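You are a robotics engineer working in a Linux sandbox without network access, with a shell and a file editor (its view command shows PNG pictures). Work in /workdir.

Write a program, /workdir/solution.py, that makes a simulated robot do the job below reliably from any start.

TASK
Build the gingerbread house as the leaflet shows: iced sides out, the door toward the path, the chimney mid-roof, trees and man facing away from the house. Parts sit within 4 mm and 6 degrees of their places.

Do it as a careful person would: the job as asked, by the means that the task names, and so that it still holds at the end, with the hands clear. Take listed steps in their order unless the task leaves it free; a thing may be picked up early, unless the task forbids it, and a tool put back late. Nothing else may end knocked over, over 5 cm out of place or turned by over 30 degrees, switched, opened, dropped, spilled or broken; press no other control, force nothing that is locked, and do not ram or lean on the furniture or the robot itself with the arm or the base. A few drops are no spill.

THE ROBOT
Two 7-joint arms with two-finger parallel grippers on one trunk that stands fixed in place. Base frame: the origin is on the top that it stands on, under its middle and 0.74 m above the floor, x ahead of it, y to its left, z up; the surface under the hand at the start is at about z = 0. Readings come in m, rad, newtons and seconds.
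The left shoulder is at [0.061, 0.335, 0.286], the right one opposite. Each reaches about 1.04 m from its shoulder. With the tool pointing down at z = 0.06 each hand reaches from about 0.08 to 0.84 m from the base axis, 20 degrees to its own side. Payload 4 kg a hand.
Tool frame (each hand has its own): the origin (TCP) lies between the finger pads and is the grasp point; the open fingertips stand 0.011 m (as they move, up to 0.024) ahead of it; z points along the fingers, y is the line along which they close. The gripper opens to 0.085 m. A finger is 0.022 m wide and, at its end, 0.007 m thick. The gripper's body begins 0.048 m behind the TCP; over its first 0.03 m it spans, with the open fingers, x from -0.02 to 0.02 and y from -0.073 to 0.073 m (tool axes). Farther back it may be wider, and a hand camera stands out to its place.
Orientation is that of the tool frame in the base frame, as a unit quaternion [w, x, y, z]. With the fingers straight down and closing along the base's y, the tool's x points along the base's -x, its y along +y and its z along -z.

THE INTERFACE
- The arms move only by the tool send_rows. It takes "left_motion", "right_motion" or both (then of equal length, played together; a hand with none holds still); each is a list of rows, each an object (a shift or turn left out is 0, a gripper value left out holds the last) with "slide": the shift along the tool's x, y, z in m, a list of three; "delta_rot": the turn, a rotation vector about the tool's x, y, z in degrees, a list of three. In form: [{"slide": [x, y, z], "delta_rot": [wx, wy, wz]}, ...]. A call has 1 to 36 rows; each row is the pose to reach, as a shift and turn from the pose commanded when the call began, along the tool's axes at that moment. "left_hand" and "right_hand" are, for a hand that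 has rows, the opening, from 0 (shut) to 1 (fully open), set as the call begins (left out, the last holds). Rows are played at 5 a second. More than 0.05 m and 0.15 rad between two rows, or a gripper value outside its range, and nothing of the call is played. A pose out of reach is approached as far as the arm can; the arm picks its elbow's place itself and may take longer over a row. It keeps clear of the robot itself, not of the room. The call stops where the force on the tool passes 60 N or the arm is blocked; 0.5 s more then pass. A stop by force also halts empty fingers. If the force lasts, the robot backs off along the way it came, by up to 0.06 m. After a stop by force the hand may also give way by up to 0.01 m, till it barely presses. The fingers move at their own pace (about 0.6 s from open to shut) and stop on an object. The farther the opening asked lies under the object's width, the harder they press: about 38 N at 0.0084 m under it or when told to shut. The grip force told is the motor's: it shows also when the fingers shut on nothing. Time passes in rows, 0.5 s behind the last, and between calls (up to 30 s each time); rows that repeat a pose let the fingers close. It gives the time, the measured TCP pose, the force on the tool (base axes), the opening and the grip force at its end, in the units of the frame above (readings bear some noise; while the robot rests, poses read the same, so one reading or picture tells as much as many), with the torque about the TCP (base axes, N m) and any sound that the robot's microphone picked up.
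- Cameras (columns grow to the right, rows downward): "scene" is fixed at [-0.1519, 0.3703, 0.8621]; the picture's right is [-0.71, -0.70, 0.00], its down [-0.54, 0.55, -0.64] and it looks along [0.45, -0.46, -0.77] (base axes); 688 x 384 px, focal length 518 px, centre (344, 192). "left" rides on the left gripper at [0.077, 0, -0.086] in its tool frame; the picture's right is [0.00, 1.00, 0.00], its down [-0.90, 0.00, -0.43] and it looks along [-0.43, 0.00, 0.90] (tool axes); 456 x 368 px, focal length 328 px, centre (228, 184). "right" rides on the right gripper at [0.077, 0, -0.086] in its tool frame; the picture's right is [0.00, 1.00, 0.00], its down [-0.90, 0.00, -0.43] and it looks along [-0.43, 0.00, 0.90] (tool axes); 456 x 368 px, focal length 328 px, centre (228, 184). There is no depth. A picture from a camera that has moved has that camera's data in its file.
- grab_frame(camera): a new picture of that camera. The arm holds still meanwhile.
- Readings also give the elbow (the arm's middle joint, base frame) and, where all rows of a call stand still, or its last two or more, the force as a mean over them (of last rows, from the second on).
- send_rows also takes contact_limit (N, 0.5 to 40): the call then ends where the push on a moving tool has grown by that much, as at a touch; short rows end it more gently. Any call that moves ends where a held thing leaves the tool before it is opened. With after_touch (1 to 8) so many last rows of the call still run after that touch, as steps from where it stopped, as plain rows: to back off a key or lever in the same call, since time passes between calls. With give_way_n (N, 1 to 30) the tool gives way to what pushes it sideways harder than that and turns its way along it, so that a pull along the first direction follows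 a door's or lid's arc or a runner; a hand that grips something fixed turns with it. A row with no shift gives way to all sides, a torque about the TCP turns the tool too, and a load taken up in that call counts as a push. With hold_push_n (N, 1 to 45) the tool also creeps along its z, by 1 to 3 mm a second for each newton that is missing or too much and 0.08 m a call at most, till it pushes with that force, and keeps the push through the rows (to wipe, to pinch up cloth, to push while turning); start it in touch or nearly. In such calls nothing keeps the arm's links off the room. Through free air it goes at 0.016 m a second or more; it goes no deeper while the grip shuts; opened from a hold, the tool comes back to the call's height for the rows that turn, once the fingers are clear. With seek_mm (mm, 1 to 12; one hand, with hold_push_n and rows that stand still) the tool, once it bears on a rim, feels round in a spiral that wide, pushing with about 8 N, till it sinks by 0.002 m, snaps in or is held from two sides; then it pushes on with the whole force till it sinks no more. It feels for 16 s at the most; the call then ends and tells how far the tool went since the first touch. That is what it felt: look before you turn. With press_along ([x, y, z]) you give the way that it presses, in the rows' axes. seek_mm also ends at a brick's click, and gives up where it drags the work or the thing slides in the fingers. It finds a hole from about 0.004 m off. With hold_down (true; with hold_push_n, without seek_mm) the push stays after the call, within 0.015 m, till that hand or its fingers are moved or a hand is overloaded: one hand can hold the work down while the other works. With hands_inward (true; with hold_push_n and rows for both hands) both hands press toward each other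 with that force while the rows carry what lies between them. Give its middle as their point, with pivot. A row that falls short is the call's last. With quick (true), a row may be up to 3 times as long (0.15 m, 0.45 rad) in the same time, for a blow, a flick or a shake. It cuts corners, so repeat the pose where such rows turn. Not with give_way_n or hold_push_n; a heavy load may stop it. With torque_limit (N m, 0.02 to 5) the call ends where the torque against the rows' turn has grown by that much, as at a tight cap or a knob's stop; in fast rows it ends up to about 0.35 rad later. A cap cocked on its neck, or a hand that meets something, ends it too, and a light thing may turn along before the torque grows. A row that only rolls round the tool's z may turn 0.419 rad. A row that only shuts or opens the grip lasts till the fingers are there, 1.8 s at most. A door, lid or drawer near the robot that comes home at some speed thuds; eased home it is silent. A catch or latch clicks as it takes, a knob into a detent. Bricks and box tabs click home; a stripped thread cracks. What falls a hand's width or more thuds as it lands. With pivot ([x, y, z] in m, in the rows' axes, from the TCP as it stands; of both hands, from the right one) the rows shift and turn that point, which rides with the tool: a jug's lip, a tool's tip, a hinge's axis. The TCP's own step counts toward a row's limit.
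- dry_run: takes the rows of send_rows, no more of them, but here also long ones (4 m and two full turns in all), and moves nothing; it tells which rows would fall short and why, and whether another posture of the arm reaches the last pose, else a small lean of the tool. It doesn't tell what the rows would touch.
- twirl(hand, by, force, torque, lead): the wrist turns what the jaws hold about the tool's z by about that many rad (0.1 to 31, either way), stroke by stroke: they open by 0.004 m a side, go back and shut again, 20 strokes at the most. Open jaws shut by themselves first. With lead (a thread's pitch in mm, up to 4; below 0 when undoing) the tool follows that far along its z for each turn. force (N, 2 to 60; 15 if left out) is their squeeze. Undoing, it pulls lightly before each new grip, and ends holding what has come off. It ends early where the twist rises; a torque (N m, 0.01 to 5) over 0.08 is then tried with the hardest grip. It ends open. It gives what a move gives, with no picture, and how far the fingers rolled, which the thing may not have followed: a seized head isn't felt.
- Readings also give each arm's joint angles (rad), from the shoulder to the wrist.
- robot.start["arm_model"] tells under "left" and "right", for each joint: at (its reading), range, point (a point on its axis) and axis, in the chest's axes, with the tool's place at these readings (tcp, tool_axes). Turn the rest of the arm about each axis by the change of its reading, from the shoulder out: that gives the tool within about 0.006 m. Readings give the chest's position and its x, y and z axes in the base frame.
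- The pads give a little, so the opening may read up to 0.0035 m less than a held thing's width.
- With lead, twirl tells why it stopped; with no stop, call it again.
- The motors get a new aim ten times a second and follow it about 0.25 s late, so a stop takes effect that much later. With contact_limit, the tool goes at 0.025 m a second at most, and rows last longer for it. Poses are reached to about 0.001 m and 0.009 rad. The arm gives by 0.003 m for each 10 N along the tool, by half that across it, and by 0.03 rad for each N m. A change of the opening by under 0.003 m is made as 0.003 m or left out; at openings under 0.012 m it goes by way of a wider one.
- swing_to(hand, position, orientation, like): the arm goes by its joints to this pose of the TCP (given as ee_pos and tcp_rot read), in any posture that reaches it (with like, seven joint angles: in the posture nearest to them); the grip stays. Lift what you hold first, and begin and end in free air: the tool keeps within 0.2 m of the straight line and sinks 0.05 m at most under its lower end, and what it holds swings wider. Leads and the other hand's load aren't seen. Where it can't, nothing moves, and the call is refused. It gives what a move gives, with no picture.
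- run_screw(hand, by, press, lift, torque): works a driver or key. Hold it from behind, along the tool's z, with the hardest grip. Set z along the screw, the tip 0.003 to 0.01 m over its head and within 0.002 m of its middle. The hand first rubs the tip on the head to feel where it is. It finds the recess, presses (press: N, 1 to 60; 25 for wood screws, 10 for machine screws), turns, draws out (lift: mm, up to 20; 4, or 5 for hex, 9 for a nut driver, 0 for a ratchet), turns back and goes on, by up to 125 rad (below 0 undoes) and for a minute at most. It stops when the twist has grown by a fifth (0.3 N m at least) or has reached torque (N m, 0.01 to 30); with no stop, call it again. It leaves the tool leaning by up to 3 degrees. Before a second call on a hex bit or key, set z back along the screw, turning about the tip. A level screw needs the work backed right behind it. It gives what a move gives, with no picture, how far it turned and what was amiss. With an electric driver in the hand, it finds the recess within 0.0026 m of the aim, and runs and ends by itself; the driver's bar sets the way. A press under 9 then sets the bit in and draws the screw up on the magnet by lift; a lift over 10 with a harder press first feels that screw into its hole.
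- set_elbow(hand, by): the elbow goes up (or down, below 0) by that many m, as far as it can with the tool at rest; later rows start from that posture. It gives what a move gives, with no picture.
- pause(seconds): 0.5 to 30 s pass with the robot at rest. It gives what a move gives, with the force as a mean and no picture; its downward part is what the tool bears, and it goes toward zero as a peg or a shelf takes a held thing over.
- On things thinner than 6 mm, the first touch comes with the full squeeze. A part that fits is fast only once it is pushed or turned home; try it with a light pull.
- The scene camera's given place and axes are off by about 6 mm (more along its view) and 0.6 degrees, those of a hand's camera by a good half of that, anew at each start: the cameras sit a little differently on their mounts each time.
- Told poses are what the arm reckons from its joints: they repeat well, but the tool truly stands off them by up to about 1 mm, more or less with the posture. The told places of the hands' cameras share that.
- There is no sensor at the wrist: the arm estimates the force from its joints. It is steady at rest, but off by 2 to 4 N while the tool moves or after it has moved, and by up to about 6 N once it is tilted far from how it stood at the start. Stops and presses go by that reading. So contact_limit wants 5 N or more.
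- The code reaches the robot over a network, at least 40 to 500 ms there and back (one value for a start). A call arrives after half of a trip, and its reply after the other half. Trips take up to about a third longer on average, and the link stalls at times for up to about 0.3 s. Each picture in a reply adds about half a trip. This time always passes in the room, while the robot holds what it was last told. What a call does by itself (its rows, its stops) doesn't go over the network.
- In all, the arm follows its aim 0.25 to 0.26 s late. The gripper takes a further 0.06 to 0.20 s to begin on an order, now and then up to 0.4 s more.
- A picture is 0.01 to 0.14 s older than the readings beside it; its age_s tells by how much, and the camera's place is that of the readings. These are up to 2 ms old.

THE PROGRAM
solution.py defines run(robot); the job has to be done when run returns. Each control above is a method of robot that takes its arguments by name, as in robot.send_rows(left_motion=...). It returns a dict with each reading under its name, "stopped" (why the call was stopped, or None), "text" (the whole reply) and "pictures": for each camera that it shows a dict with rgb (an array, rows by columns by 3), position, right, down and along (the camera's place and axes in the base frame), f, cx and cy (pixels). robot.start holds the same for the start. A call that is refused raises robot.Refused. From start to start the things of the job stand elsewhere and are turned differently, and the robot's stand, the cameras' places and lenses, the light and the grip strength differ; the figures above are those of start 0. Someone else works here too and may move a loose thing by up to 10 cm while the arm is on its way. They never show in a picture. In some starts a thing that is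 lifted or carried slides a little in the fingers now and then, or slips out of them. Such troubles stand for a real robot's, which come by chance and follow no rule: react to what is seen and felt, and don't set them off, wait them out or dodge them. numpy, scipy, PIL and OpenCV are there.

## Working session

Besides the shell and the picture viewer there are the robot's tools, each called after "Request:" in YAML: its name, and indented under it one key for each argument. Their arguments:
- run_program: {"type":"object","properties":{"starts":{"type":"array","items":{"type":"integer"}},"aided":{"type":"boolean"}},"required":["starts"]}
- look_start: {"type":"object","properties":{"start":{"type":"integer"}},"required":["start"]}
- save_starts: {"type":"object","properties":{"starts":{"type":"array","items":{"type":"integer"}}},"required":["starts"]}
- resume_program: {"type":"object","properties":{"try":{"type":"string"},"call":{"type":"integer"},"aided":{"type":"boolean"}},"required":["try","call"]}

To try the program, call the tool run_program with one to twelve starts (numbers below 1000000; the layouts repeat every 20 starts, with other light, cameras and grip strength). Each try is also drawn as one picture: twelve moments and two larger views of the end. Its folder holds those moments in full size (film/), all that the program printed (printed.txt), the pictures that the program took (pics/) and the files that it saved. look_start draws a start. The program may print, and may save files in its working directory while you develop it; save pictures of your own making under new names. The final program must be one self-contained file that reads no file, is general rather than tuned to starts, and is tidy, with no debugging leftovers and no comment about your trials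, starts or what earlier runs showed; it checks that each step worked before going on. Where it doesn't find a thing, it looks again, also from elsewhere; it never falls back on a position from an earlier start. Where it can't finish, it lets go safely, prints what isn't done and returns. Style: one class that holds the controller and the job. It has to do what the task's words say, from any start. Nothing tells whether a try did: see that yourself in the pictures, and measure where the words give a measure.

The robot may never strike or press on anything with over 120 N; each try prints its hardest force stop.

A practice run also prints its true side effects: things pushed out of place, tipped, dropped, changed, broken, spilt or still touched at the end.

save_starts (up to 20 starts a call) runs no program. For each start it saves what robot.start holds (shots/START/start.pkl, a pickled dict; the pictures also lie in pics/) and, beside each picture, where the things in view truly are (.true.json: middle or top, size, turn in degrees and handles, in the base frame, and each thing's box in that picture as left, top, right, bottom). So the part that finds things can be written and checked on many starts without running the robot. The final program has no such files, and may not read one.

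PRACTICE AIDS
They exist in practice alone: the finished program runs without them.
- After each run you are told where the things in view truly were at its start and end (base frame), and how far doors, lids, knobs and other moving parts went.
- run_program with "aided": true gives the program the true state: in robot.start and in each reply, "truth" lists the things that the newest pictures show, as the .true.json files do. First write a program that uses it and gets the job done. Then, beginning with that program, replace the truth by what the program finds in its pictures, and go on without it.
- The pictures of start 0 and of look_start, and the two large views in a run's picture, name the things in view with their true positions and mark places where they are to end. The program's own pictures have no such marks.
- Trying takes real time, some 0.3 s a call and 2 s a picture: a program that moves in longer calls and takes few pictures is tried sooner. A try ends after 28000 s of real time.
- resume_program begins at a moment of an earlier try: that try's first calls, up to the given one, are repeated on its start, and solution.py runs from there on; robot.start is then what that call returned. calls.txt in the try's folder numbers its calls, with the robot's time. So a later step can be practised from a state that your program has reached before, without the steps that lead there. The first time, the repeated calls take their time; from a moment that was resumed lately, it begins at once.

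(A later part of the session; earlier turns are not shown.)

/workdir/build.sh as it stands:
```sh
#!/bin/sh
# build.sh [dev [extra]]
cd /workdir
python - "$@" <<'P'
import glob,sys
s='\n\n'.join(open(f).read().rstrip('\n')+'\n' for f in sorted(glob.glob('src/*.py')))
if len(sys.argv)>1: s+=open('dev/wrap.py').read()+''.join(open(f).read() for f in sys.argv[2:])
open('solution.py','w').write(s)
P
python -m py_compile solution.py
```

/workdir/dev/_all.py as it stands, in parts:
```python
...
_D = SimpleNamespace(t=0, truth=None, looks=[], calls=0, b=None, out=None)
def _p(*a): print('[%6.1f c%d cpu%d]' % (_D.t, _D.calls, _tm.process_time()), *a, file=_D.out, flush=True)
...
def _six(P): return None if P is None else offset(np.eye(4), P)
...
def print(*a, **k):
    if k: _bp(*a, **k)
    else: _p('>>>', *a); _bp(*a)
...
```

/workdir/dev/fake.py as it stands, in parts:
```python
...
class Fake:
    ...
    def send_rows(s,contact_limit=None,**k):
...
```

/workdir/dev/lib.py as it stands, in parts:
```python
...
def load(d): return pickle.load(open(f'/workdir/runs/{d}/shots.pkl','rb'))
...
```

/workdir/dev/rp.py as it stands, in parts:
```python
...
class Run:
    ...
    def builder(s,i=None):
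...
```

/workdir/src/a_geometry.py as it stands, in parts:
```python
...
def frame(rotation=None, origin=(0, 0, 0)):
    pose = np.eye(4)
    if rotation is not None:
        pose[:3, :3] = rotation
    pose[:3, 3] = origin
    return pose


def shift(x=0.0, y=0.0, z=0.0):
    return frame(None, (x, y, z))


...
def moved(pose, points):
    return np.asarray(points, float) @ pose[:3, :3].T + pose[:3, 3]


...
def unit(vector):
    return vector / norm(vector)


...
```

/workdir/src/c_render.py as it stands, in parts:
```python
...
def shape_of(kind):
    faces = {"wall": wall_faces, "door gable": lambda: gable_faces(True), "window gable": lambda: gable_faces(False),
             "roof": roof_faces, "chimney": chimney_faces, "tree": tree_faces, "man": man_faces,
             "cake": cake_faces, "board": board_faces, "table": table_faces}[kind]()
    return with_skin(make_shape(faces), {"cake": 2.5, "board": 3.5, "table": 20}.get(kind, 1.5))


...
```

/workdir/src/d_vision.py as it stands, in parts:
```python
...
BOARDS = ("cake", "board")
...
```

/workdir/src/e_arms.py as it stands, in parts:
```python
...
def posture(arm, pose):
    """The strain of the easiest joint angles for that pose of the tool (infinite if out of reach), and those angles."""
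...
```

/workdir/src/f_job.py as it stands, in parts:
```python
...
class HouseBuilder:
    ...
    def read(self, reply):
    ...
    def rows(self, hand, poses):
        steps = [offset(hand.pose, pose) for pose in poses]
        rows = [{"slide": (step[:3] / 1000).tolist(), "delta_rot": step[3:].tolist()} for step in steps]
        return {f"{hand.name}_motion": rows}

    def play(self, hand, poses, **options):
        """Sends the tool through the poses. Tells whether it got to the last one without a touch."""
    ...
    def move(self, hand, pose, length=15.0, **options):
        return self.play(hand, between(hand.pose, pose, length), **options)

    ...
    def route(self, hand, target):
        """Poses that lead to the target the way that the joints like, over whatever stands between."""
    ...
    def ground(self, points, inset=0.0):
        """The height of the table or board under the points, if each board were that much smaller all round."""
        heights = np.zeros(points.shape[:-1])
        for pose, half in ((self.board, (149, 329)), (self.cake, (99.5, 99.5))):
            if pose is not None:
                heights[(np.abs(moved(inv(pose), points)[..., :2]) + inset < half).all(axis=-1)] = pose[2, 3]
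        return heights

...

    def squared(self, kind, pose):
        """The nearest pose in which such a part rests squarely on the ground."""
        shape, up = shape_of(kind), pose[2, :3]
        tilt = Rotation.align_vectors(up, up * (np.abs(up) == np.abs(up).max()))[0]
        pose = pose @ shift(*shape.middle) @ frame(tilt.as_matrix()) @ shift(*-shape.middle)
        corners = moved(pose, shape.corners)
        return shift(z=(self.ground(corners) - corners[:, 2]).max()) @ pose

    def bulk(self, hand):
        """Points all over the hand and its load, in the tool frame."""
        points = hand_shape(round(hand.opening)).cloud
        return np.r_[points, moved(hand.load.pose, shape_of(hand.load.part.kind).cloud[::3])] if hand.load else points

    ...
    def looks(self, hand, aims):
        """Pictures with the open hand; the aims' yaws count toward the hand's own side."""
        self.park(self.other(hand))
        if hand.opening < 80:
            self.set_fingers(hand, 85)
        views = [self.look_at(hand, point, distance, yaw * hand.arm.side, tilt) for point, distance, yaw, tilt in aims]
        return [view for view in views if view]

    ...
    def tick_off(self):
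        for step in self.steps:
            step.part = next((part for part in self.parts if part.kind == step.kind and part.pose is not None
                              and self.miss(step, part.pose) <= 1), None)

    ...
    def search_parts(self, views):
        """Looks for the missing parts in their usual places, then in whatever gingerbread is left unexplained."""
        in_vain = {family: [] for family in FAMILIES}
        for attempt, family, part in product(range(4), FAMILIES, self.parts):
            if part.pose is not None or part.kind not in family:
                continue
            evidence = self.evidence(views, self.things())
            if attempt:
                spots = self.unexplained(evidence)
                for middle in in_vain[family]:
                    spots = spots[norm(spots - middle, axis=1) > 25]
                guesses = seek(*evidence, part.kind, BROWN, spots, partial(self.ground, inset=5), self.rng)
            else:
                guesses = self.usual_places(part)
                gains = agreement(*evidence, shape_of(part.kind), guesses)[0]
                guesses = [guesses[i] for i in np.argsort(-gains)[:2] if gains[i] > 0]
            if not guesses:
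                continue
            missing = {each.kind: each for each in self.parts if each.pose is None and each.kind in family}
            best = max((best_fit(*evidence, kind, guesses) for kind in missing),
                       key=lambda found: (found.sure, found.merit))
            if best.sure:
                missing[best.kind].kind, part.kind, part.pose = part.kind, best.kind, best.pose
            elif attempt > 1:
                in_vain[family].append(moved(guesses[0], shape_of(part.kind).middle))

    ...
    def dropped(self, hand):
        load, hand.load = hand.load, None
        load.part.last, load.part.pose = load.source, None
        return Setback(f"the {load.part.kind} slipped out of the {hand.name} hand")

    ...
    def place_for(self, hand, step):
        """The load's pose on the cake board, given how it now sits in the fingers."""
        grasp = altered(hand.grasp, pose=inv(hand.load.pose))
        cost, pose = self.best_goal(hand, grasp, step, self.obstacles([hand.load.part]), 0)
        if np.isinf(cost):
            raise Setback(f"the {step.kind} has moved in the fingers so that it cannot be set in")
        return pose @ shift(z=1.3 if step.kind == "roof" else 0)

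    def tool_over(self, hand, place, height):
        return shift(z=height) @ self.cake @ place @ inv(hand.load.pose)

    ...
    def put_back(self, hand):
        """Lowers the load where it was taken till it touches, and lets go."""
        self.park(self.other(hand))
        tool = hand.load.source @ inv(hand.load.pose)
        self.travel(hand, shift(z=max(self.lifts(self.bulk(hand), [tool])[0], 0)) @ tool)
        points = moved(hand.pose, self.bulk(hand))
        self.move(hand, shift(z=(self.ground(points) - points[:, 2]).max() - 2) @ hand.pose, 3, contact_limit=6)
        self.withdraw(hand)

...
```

```bash
cd /workdir && for f in 16 17 19 20; do echo "-- $f"; cut -c1-160 dev/ex$f.py | head -14; done
```

```text
-- 16

def _tr(name):
    return [(np.array(t['centre'])*1000, t.get('yaw'), t.get('tilt')) for t in _D.truth if name in t['name']]
def _prelude(b):
    b.survey()
    part = next(p for p in b.parts if p.kind == 'wall' and abs(p.pose[2, 2]) < 0.5)
    hand = b.hands[0]; b.park(b.other(hand))
    for press, way in ((1.0, (-10, 0, 0)), (2.0, (-10, 0, 0)), (1.5, (0, -15, 0))):
        top = moved(part.pose, (0, -3, 24))
        tool = shift(*top) @ turn(z=0) @ DOWN @ shift(z=-fingertip(0))
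        b.travel(hand, tool @ shift(z=-HOVER)) if hand.opening > 80 else b.move(hand, tool @ shift(z=-HOVER))
        b.set_fingers(hand, 40); v = b.look(hand); _p('before', _tr('wall'))
        f = b.refit(part, [v], (10, 3, 10, 3, 5, 3)); part.pose = f.pose
        top = moved(part.pose, (0, -3, 24)); top[2] = 29
-- 17

SETBACKS = 7
-- 19

def run(robot):
    _D.out = open('log.txt', 'w')
    b = _D.b = HouseBuilder(_Spy(robot))
    for k,P in [('table', [[0.9999112139901675, -0.013325319384890446, 0.0, 327.82047623833444], [0.013325319384890446, 0.9999112139901675, 0.0, 21.163680710576
        P=np.array(P)
        if k=='table': continue
        if k in BOARDS: setattr(b,k,P)
        else: next(p for p in b.parts if p.kind==k and p.pose is None).pose=P
    b.tick_off(); hand=b.hands[1]; b.other(hand).parked=True
    part=[s.part for s in b.steps if s.part][-1]
    play0=b.play
    def play(hand,poses,**o):
        print('joints',hand.joints.round(2).tolist(),'n',len(poses))
-- 20

HouseBuilder.take_stock = lambda s, v: True
def run(robot):
    _D.out = open('log.txt', 'w')
    b = _D.b = HouseBuilder(_Spy(robot))
    b.survey()
    b.travel(b.hands[1], shift(290, 210, 180) @ turn(z=-90) @ DOWN)
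    b.park(b.hands[1])
```

```bash
cd /workdir && cat > dev/mkres.py <<'E'
from dev.rp import *
R=Run(sys.argv[1]); l=R.L[int(sys.argv[2])]
open('dev/exres.py','w').write('''
SETBACKS = 6
def _prelude(b):
    for h in b.hands: h.mount, h.tint = np.array(%r[h.name]), np.array(%r[h.name])
    for k, P in %r:
        P = np.array(P)
        if k == 'table': continue
        if k in BOARDS: setattr(b, k, P)
        else: next(p for p in b.parts if p.kind == k and p.pose is None).pose = P
    b.tick_off()
'''%({k:v.tolist() for k,v in R.mount.items()},{k:v.tolist() for k,v in R.tint.items()},[(k,P.tolist()) for k,P in l['things']]))
print(l['call'],[k for k,P in l['things']])
E
./py dev/mkres.py 032_start224 62 && ./build.sh dev dev/exres.py
```

```text
207 ['table', 'board', 'cake', 'wall', 'wall', 'door gable', 'window gable', 'roof', 'roof', 'tree', 'man', 'tree']
```

Request:
resume_program:
  try: "032_start224"
  call: 204
  aided: true

```text
start 224: the program ran to its end; ended at 2148 s after 667 calls; force stops 0; side effects: ginger chimney on the floor; picture: runs/034_start224/film.png
truly, at the start (base frame, m): cake board middle [0.322, 0.021, 0.022], turned -89.0 degrees; gingerbread wall middle [0.23, 0.21, 0.044], turned -89.0 degrees; gingerbread wall middle [0.29, 0.211, 0.044], turned -89.0 degrees; gingerbread door gable middle [0.355, 0.217, 0.062], turned -89.0 degrees; gingerbread window gable middle [0.425, 0.218, 0.062], turned -89.0 degrees; gingerbread roof middle [0.329, -0.169, 0.023], turned -89.0 degrees; gingerbread roof middle [0.429, -0.167, 0.023], turned -89.0 degrees; gingerbread chimney middle [0.282, -0.337, 0.015], turned 90.0 degrees; gingerbread tree middle [0.25, -0.125, 0.045], turned -89.0 degrees; gingerbread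 man middle [0.251, -0.192, 0.042], turned -89.0 degrees; gingerbread tree middle [0.252, -0.26, 0.045], turned -89.0 degrees; leaflet middle [0.6, -0.175, 0.133], turned -90.0 degrees; yellow t-shirt middle [0.624, 0.186, 0.035], its own corners (two of the hem, then the upper outer ends) [[0.648, 0.126, 0.001], [0.601, 0.177, 0.001], [0.635, 0.292, 0.001], [0.663, 0.211, 0.001]], the middle of its top edge [0.645, 0.202, 0.077], 17% lying open; parts board middle [0.327, 0.021, 0.011], turned -89.0 degrees
truly, at the end (base frame, m): cake board middle [0.322, 0.021, 0.022], turned -89.0 degrees; gingerbread wall middle [0.352, 0.06, 0.054], turned -179.0 degrees; gingerbread wall middle [0.353, -0.016, 0.054], turned 1.0 degrees; gingerbread door gable middle [0.313, 0.022, 0.072], turned -89.0 degrees; gingerbread window gable middle [0.393, 0.023, 0.072], turned 91.0 degrees; gingerbread roof middle [0.353, 0.058, 0.107], turned -179.0 degrees; gingerbread roof middle [0.353, -0.013, 0.107], turned 1.0 degrees; gingerbread chimney middle [-0.317, -0.052, -0.728], turned 39.0 degrees; gingerbread tree middle [0.269, 0.093, 0.055], turned -89.0 degrees; gingerbread man middle [0.241, -0.011, 0.052], turned -90.0 degrees; gingerbread tree middle [0.272, -0.051, 0.055], turned -89.0 degrees
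Looking again: the chimney is not where it was.
Looking again: the chimney is not where it was.
Looking again: the right hand got no hold on the chimney.
Looking again: the left hand got no hold on the chimney.
Looking again: the chimney is not where it was.
Looking again: the chimney is not where it was.
Not in place: chimney.
```

```bash
cd /workdir && W=200 ./lg 034_start224 'PLAN chim|held.*chim|STOP|>>>|part chimney|close chim|refit.*chim|fingers|HAND|NOT IN|PUT' | grep -v -E 'tree|man|None' | head -60
```

```text
[629.1 c73] fingers right ask 4.5 w 6.1 F 4.0
[643.0 c83] STOP touch row 11 [[1.1, 0.5, -0.2]]
[857.0 c160] fingers left ask 4.5 w 6.1 F 3.8
[1040.6 c235] part chimney [152.5 31.2 -21.3 -16. 16.9 -88.2] ERR [477.1 83. 726.5] yaw -89.5/39.0 tilt 90
[1040.6 c235] PLAN chimney [152.5 31.2 -21.3 -16. 16.9 -88.2] left grasp [0. -8. 51.1 -119.3 119.3 15.7] w 29.4 cost 1.15 
[1040.6 c236] NOT IN REACH left hand would fall short: row 14, 15, 16, 17, 18, 19, 20, 21, 22 (row 14: the arm would meet the robot's body; short by 0.002 m and 1.798 rad; another posture of the arm r
[1040.6 c236] PLAN chimney [152.5 31.2 -21.3 -16. 16.9 -88.2] left grasp [0. -8. 51.1 -119.3 -119.3 -15.7] w 29.4 cost 1.15 
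[1067.1 c241] refit L82 chimney [-0.3 0.1 -0. -0. -0.1 -0.2] sup 0.87 share 0.47 len 11 ERR [477.2 83.4 726.4] yaw -89.6/39.0 tilt 90
[1067.1 c241] >>> Looking again: the chimney is not where it was.
[1121.4 c270] refit L94 chimney [0.4 0. -0.5 -0.2 0.1 0.1] sup 0.59 share 0.37 len 44 ERR [477. 82.7 725.9] yaw -89.4/39.0 tilt 90
[1121.4 c270] part chimney [152.3 30.9 -21.8 -16.1 17.1 -88.1] ERR [477. 82.7 725.9] yaw -89.4/39.0 tilt 90
[1121.4 c270] PLAN chimney [152.3 30.9 -21.8 -16.1 17.1 -88.1] right grasp [0. -8. 51.1 -119.3 119.3 15.7] w 29.4 cost 1.59 
[1135.1 c276] refit L95 chimney [-0.7 -0.2 -0.1 0. -0.1 -0.1] sup -0.02 share 0.07 len 66 ERR [476.8 83.4 726.] yaw -89.5/39.0 tilt 90
[1135.1 c276] >>> Looking again: the chimney is not where it was.
[1189.0 c305] refit L107 chimney [-0.3 0.1 -0. -0. -0.2 -0.2] sup 0.47 share 0.36 len 43 ERR [477.1 83. 725.9] yaw -89.5/39.0 tilt 90
[1220.8 c318] part chimney [152.3 33.1 -21.3 -15.5 18.5 -88.6] ERR [477.1 84.5 726.4] yaw -90.2/39.0 tilt 90
[1220.8 c318] PLAN chimney [152.3 33.1 -21.3 -15.5 18.5 -88.6] right grasp [0. -8. 51.1 -119.3 -119.3 -15.7] w 29.4 cost 1.71 
[1244.1 c326] refit L113 chimney [0.5 -1.2 0. -0.3 0.2 0.7] sup 0.87 share 0.46 len 14 ERR [476.1 83.9 726.8] yaw -89.6/39.0 tilt 90
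[1244.1 c326] refit L113 chimney [1. -1. 0. 0. 0. -0.3] sup 0.03 share 0.00 len 80 ERR [475.1 82.9 749.2] yaw -89.5/39.0 tilt 90
[1244.1 c326] close chimney [151.2 32.6 -20.8 -15.5 19. -87.9] ERR [476.1 83.9 726.8] yaw -89.6/39.0 tilt 90
[1262.9 c337] >>> Looking again: the right hand got no hold on the chimney.
[1318.2 c367] refit L125 chimney [0.8 0.7 -0.3 -0.1 0.4 -0.7] sup 0.49 share 0.36 len 44 ERR [476.6 83. 726.2] yaw -90.3/39.0 tilt 90
[1366.8 c380] part chimney [152.3 31.8 -21.8 -16.6 16.2 -87.9] ERR [476.8 84. 726.] yaw -89.0/39.0 tilt 90
[1366.8 c380] PLAN chimney [152.3 31.8 -21.8 -16.6 16.2 -87.9] left grasp [0. -15.9 48.7 -110.4 110.4 29.6] w 29.4 cost 2.01 
[1366.8 c381] NOT IN REACH left hand would fall short: row 15, 16, 17, 18, 19, 20, 21, 22 (row 15: the arm would meet the robot's body; short by 0.002 m and 1.553 rad; another posture of the arm reach
[1366.8 c381] PLAN chimney [152.3 31.8 -21.8 -16.6 16.2 -87.9] left grasp [0. -15.9 48.7 -110.4 -110.4 -29.6] w 29.4 cost 2.02 
[1381.2 c386] refit L131 chimney [-0.1 0.1 -0. -0.1 -0. -0.1] sup 0.74 share 0.39 len 12 ERR [476.9 84. 725.9] yaw -89.1/39.0 tilt 90
[1381.2 c386] refit L131 chimney [0.8 1.5 -0. -0. 0. -0.] sup 0.05 share 0.26 len 31 ERR [478.5 83.3 749.1] yaw -89.2/39.0 tilt 90
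[1381.2 c386] close chimney [152.4 31.9 -21.8 -16.7 16.2 -88.1] ERR [476.9 84. 725.9] yaw -89.1/39.0 tilt 90
[1400.4 c397] >>> Looking again: the left hand got no hold on the chimney.
[1456.3 c427] refit L143 chimney [-0.2 -0. -0. -0. -0.2 -0.1] sup 0.43 share 0.36 len 44 ERR [476.9 84.4 725.9] yaw -89.2/39.0 tilt 90
[1584.3 c464] fingers left ask 4.5 w 6.1 F 4.4
[1967.6 c604] part chimney [152. 28.2 -21. 16.9 17.7 89.2] ERR [476.9 80.4 726.6] yaw 90.5/39.0 tilt 90
[1967.6 c604] PLAN chimney [152. 28.2 -21. 16.9 17.7 89.2] right grasp [0. 15.9 48.7 110.4 -110.4 29.6] w 29.4 cost 2.14 
[2003.3 c613] refit L209 chimney [0.9 0.9 -0.1 -0.3 0.3 -0.1] sup 0.81 share 0.42 len 9 ERR [475.9 81.4 726.9] yaw 90.5/39.0 tilt 90
[2003.3 c613] >>> Looking again: the chimney is not where it was.
[2058.6 c643] refit L221 chimney [0.6 -0.2 -0.6 -0. 0.4 0.3] sup 0.51 share 0.37 len 46 ERR [476.8 81.1 726.] yaw 90.8/39.0 tilt 90
[2103.2 c656] part chimney [146.5 126. -23.8 -17.3 23.5 -87.4] ERR [472.8 176.7 723.2] yaw -90.1/39.0 tilt 90
[2103.2 c656] PLAN chimney [146.5 126. -23.8 -17.3 23.5 -87.4] right grasp [0. -15.9 48.7 -110.4 -110.4 -29.6] w 29.4 cost 2.12 
[2141.6 c665] refit L227 chimney [-0. -0.6 -0.1 0.2 -0. 0.] sup 0.66 share 0.43 len 7 ERR [472.2 176.7 723.4] yaw -90.0/39.0 tilt 90
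[2141.6 c665] >>> Looking again: the chimney is not where it was.
[2148.2 c667] >>> Not in place: chimney.
```

View /workdir/runs/034_start224/film.png

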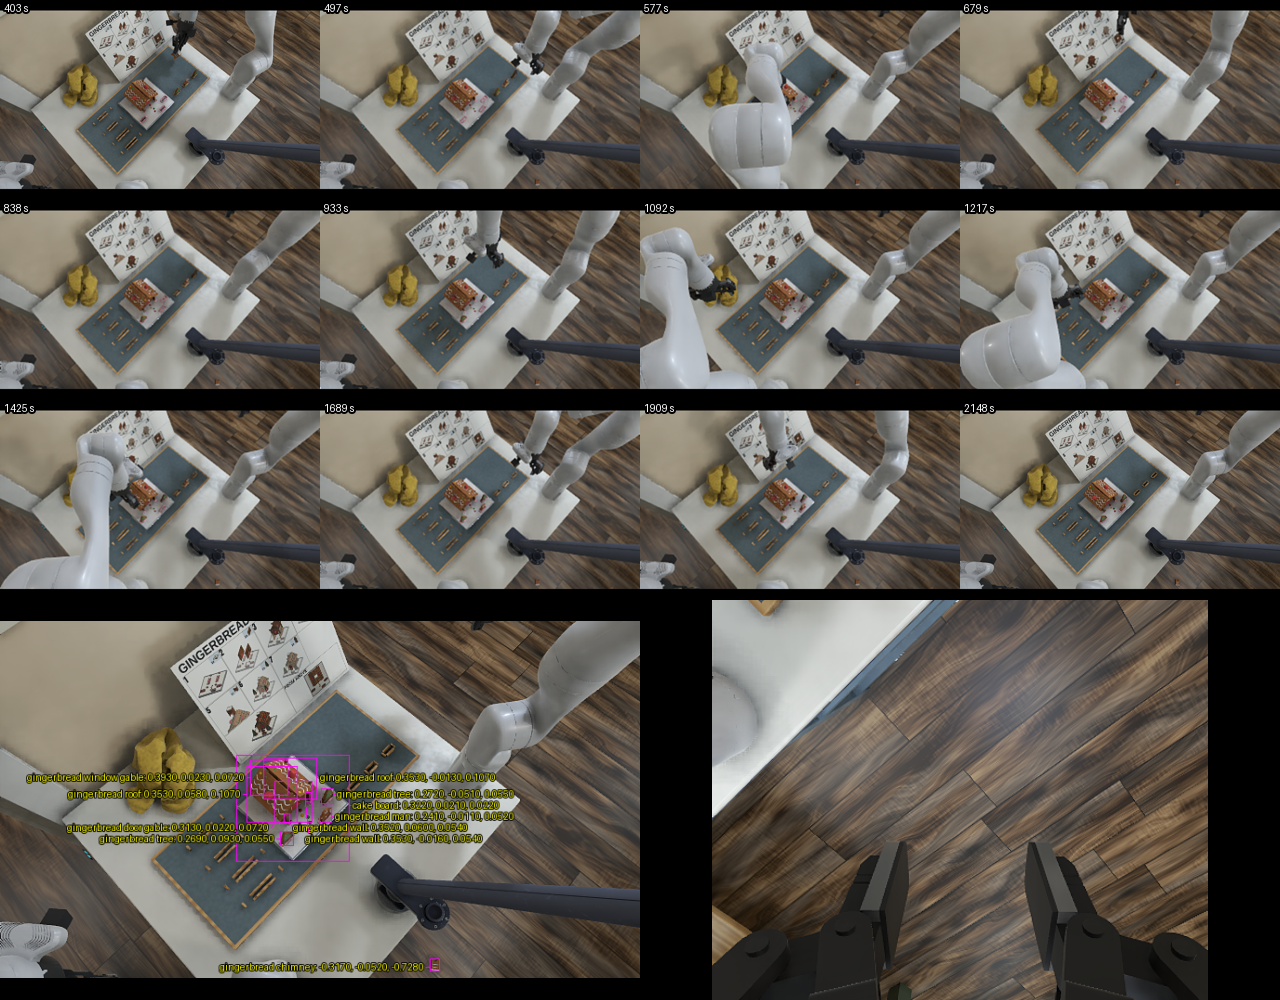

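```bash
cd /workdir && sed -n 200,214p runs/034_start224/calls.txt | cut -c1-100; W=150 ./lg 034_start224 '.' | head -14; cat > dev/t_fl.py <<'E'
from dev.rp import *
for n in ('034_start224','033_start224'):
    L=pickle.load(open(f'runs/{n}/looks.pkl','rb')); last=None
    for i,l in enumerate(L[:40]):
        c=[t['centre'] for t in l['truth'] or [] if 'chimney' in t['name']]
        if c and c!=last: print(n,i,l['t'],l['cam'],c); last=c
    print([ (round(o),six(P).round().tolist()) for o,P in L[0]['hands']])
E
./py dev/t_fl.py; W=200 ./lg 032_start224 'slipped' 4; ls runs/034_start224/film | head -20 | tr '\n' ' '
```

```text
200 396.8 s send_rows
201 397.9 s send_rows
202 397.9 s grab_frame
203 402.9 s send_rows
204 407.5 s send_rows
205 412.7 s send_rows
206 414.1 s send_rows
207 416.2 s swing_to
208 418.0 s send_rows
209 422.1 s send_rows
210 422.2 s grab_frame
211 425.9 s send_rows
212 425.9 s grab_frame
213 430.9 s send_rows
214 433.2 s send_rows
[0.0 c0] SURVEY
[414.1 c2] joints right [270. -500. 300.] -0.22 -0.09 0.43 1.96 0.04 1.26 1.50 | -0.69 -0.07 0.00 1.95 0.00 1.26 1.56
[416.2 c3] parked right -0.68 -0.07 0.01 1.95 0.00 1.26 1.56
[422.1 c5] joints left [324. -17. 213.] 0.40 0.38 -0.59 1.81 0.14 0.87 0.55 | 0.84 0.31 0.00 1.82 -0.15 0.88 0.82
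[425.9 c7] joints left [335. 72. 184.] 0.76 0.25 -0.12 2.04 0.24 0.76 -1.04 | 0.86 0.24 0.00 2.04 0.19 0.75 -0.99
[435.1 c11] elbow left j3 -0.95 -> -0.41 in 1.9 s [-0.1 -0.3 0.5 0. 0.1 -0.1]
[435.1 c11] joints left [312. 72. 184.] 0.39 0.40 -0.41 1.85 0.04 1.04 2.33 | 0.70 0.36 0.00 1.86 -0.13 1.06 2.51
[435.1 c12] calibrate left True sup 0.92 [2. 3. -5.9 -0.3 -0.3 0.3] ERR [1. 1.8 0.] yaw -89.1/-89.0 tilt 0
[435.1 c12] parked right -0.67 -0.07 0.01 1.95 0.00 1.26 1.56
[437.4 c13] joints left [241. 183. 277.] 0.31 -0.14 -0.31 2.08 -0.04 1.20 2.10 | 0.67 -0.14 0.00 2.09 0.00 1.19 2.03
[440.5 c15] joints left [320. 113. 277.] 0.37 0.13 -0.36 1.83 0.05 1.19 0.82 | 0.69 0.11 0.00 1.84 0.00 1.19 0.88
[443.5 c17] joints left [445. 227. 277.] 0.20 0.25 -0.08 1.67 0.02 1.22 0.24 | 0.26 0.25 0.00 1.67 0.00 1.22 0.26
[446.4 c19] joints left [270. 500. 300.] -0.40 -0.08 0.27 1.96 0.02 1.26 1.54 | -0.69 -0.07 0.00 1.95 0.00 1.26 1.56
[446.4 c19] parked left -0.40 -0.08 0.27 1.96 0.02 1.26 1.54
034_start224 0 422.1 left [[0.27, -0.499, 0.273]]
034_start224 6 452.4 right [[-0.317, -0.052, -0.728]]
[(85, [325.0, -17.0, 211.0, 122.0, -122.0, 11.0]), (23, [270.0, -500.0, 300.0, -163.0, -76.0, -0.0])]
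033_start224 0 414.6 left [[0.488, -0.149, 0.025]]
[(85, [321.0, -87.0, 277.0, 127.0, -127.0, 0.0]), (21, [270.0, -500.0, 300.0, 163.0, 76.0, -0.0])]
[395.2 c199] fingers right ask 21.0 w 23.1 F 4.9
[397.9 c202] held L61 chimney [0.4 -0. 0.4 -0.1 -0.5 0.1] sup 0.99 w 23.1 
[404.7 c204] STOP stopped in row 7 (right hand): the held thing left the tool; the commanded pose is now the measured one [[-1.6, 0.7, -1.0]]
[404.7 c204] TEXT ['heard: thud']
[404.7 c204] >>> Looking again: the chimney slipped out of the right hand.
00_403s.png 01_497s.png 02_577s.png 03_679s.png 04_838s.png 05_933s.png 06_1092s.png 07_1217s.png 08_1425s.png 09_1689s.png 10_1909s.png 11_2148s.png 
```

```bash
cd /workdir && cat > e14.py <<'E'
from dev.ed import *
sub(F,'''    def squared(self, kind, pose):
        """The nearest pose in which such a part rests squarely on the ground."""
        shape, up = shape_of(kind), pose[2, :3]
        tilt = Rotation.align_vectors(up, up * (np.abs(up) == np.abs(up).max()))[0]
        pose = pose @ shift(*shape.middle) @ frame(tilt.as_matrix()) @ shift(*-shape.middle)
        corners = moved(pose, shape.corners)
        return shift(z=(self.ground(corners) - corners[:, 2]).max()) @ pose
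''','''    def sunk(self, points, inset=0.0):
        """How far the deepest of the points lies under the ground."""
        return (self.ground(points, inset) - points[:, 2]).max()

    def squared(self, kind, pose):
        """The nearest pose in which such a part rests squarely on the ground."""
        shape, up = shape_of(kind), pose[2, :3]
        tilt = Rotation.align_vectors(up, up * (np.abs(up) == np.abs(up).max()))[0]
        pose = pose @ shift(*shape.middle) @ frame(tilt.as_matrix()) @ shift(*-shape.middle)
        return shift(z=self.sunk(moved(pose, shape.corners))) @ pose
''')
sub(F,'''            if best.sure:
                missing[best.kind]''','''            if best.sure and best.length > 50 and self.sunk(moved(best.pose, shape_of(best.kind).corners), 5) < 6:
                missing[best.kind]''')
sub(F,'''        points = moved(hand.pose, self.bulk(hand))
        self.move(hand, shift(z=(self.ground(points) - points[:, 2]).max() - 2) @ hand.pose, 3, contact_limit=6)
''','''        self.move(hand, shift(z=self.sunk(moved(hand.pose, self.bulk(hand))) - 2) @ hand.pose, 3, contact_limit=6)
''')
E
./py e14.py && ./build.sh dev dev/exres.py
```

```text
(no output)
```

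Request:
resume_program:
  try: "032_start224"
  call: 206
  aided: true

```text
start 224: the program ran to its end; ended at 635 s after 121 calls; force stops 0; side effects: none; picture: runs/035_start224/film.png
truly, at the start (base frame, m): cake board middle [0.322, 0.021, 0.022], turned -89.0 degrees; gingerbread wall middle [0.23, 0.21, 0.044], turned -89.0 degrees; gingerbread wall middle [0.29, 0.211, 0.044], turned -89.0 degrees; gingerbread door gable middle [0.355, 0.217, 0.062], turned -89.0 degrees; gingerbread window gable middle [0.425, 0.218, 0.062], turned -89.0 degrees; gingerbread roof middle [0.329, -0.169, 0.023], turned -89.0 degrees; gingerbread roof middle [0.429, -0.167, 0.023], turned -89.0 degrees; gingerbread chimney middle [0.282, -0.337, 0.015], turned 90.0 degrees; gingerbread tree middle [0.25, -0.125, 0.045], turned -89.0 degrees; gingerbread man middle [0.251, -0.192, 0.042], turned -89.0 degrees; gingerbread tree middle [0.252, -0.26, 0.045], turned -89.0 degrees; leaflet middle [0.6, -0.175, 0.133], turned -90.0 degrees; yellow t-shirt middle [0.624, 0.186, 0.035], its own corners (two of the hem, then the upper outer ends) [[0.648, 0.126, 0.001], [0.601, 0.177, 0.001], [0.635, 0.292, 0.001], [0.663, 0.211, 0.001]], the middle of its top edge [0.645, 0.202, 0.077], 17% lying open; parts board middle [0.327, 0.021, 0.011], turned -89.0 degrees
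truly, at the end (base frame, m): cake board middle [0.322, 0.021, 0.022], turned -89.0 degrees; gingerbread wall middle [0.352, 0.06, 0.054], turned -179.0 degrees; gingerbread wall middle [0.353, -0.016, 0.054], turned 1.0 degrees; gingerbread door gable middle [0.313, 0.022, 0.072], turned -89.0 degrees; gingerbread window gable middle [0.393, 0.023, 0.072], turned 91.0 degrees; gingerbread roof middle [0.353, 0.058, 0.107], turned -179.0 degrees; gingerbread roof middle [0.353, -0.013, 0.107], turned 1.0 degrees; gingerbread chimney middle [0.354, 0.022, 0.138], turned 91.0 degrees; gingerbread tree middle [0.269, 0.093, 0.055], turned -89.0 degrees; gingerbread man middle [0.241, -0.009, 0.052], turned -89.0 degrees; gingerbread tree middle [0.272, -0.051, 0.055], turned -90.0 degrees
Looking again: the right hand did not get where it was sent.
The gingerbread house is built.
```

```bash
cd /workdir && W=200 ./lg 035_start224 'PLAN|held.*chim|STOP|>>>|part chimney|close chim|fingers|HAND|NOT IN|PUT|elbow' | head -30;  W=200 ./lg 035_start224 'did not get' 6
```

```text
[423.8 c3] >>> Looking again: the right hand did not get where it was sent.
[443.6 c12] elbow left j3 -0.90 -> -0.42 in 1.8 s [0.3 0.2 0.1 0. 0. -0.1]
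[472.6 c27] elbow right j3 -0.95 -> -0.35 in 2.0 s [0.1 -0.2 -0.2 -0.1 0. 0.1]
[481.2 c34] part chimney [354. 23.2 117.4 -0.2 -0.2 -89.6] ERR [-0. 1.3 0.6] yaw -89.6/91.0 tilt 0
[481.2 c34] PLAN tree [249.9 -124.3 10.6 -0.1 0. -88.8] right grasp [-4.1 0. 48.1 0. 165. 0.] w 5.8 cost 1.47 
[501.4 c41] fingers right ask 4.5 w 6.1 F 4.0
[515.1 c51] STOP touch row 12 [[-0.1, 0.3, -0.3]]
[525.0 c57] elbow right j3 -0.79 -> -0.27 in 1.9 s [0.2 0. -0. 0.1 0. -0.]
[525.0 c58] PLAN tree [252.1 -259.2 9.9 0.1 -0.1 -89.3] left grasp [0. 0. 56.8 180. 0. 0.] w 5.8 cost 1.05 
[550.5 c69] fingers left ask 4.5 w 6.1 F 4.2
[563.6 c79] STOP touch row 12 [[-1.0, 0.2, 1.8]]
[571.3 c85] PLAN man [250.6 -191. 11.4 0.1 0.8 -89.5] left grasp [5.4 0. 50.1 178.5 0. -23.5] w 5.8 cost 1.08 
[585.3 c92] fingers left ask 4.5 w 6.1 F 4.0
[598.4 c102] STOP touch row 8 [[1.6, -1.3, 1.7]]
[602.4 c105] STOP touch row 8 [[-0.2, -1.9, 0.1]]
[634.7 c121] >>> The gingerbread house is built.
[0.0 c0] SURVEY
[415.8 c1] TEXT ['right hand out of reach, approached as far as the arm can: row 1 (row 1: joint 4 at its end (1 is at the shoulder); short by 0.004 m and 0.0 rad)']
[423.8 c3] >>> Looking again: the right hand did not get where it was sent.
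```

```bash
cd /workdir && cat > dev/t_bulge.py <<'E'
from dev.rp import *
for name in [d.split('/')[-1] for d in sorted(glob.glob('runs/032*')+glob.glob('runs/031*')+glob.glob('runs/030_start21[024678]'))]:
    R=Run(name); out=[]
    for i in range(len(R.L)-1):
        a,z=R.L[i],R.L[i+1]
        if a['by']=='pick' and z['load'] and z['cam']==a['cam']:
            b=R.builder(i); h=b.hands[a['cam']=='right']; h.pose=a['tool']; h.opening=20; h.joints=posture(h.arm,h.pose)[1]
            part=min((p for p in b.parts if p.kind==a['load'] and p.pose is not None),key=lambda p:norm(p.pose[:2,3]-h.pose[:2,3]))
            h.load=SimpleNamespace(part=part,pose=inv(SimpleNamespace(**a['grasp']).pose))
            P=np.array(b.route(h,z['tool'])); m=np.array([moved(p@h.load.pose,shape_of(part.kind).middle) for p in P])
            d=unit((m[-1]-m[0])[:2]); bulge=np.abs((m-m[0])[:,:2]@(d[1],-d[0])).max(); q=moved(inv(b.board),m)
            edge=min(149-np.abs(q[:,0]).max(),329-np.abs(q[:,1]).max())
            if bulge>35 or m[:,2].max()>230: out.append('%s b%d e%d z%d'%(part.kind[:4],bulge,edge,m[:,2].max()))
    print(name[-3:],'; '.join(out),flush=True)
E
timeout 560 ./py dev/t_bulge.py
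```

```text
210 chim b36 e40 z189
212 
214 chim b40 e-26 z192
216 chim b46 e6 z190
217 
218 
211 roof b42 e93 z199
213 chim b40 e16 z191
215 
219 
220 chim b44 e16 z190
221 chim b39 e24 z191
222 chim b38 e19 z189; man b52 e79 z220
223 chim b45 e33 z189
224 
225 
226 
227 
228 
229 
```

```bash
cd /workdir && cat > dev/ex21.py <<'E'

SETBACKS = 10
def _prelude(b):
    _D.rng = np.random.default_rng(int(abs(b.hands[0].pose[0, 3]) * 100) + int(b.robot.start['pictures']['scene']['rgb'].sum() % 9973))
    _D.drops = [int(_D.rng.choice([0, 1, 2, 3, 4, 5])), int(_D.rng.choice([5, 6, 6, 6, 7, 8, 9]))]
    _p('DROPS', _D.drops)
_set_in0 = HouseBuilder.set_in
def _set_in(s, hand, step):
    index = next(i for i, x in enumerate(s.steps) if x is step)
    if index not in _D.drops: return _set_in0(s, hand, step)
    _D.drops.remove(index)
    poses = s.route(hand, s.tool_over(hand, s.place_for(hand, step), step.entry + 40))
    n = int(_D.rng.uniform(0, 0.95) * len(poses))
    if n: s.play(hand, poses[:n])
    _p('INDUCED DROP', step.kind, n, len(poses), _six(hand.load.part.pose))
    load, hand.load = hand.load, None
    s.read(s.robot.send_rows(**s.rows(hand, (poses[n:n + 3] + poses[-1:] * 3)[:3]), **{hand.name + '_hand': min(hand.grasp.opening + 8, 85) / 85}))
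    hand.load = load
    raise s.dropped(hand)
HouseBuilder.set_in = _set_in
E
./build.sh dev dev/ex21.py
```

```text
(no output)
```

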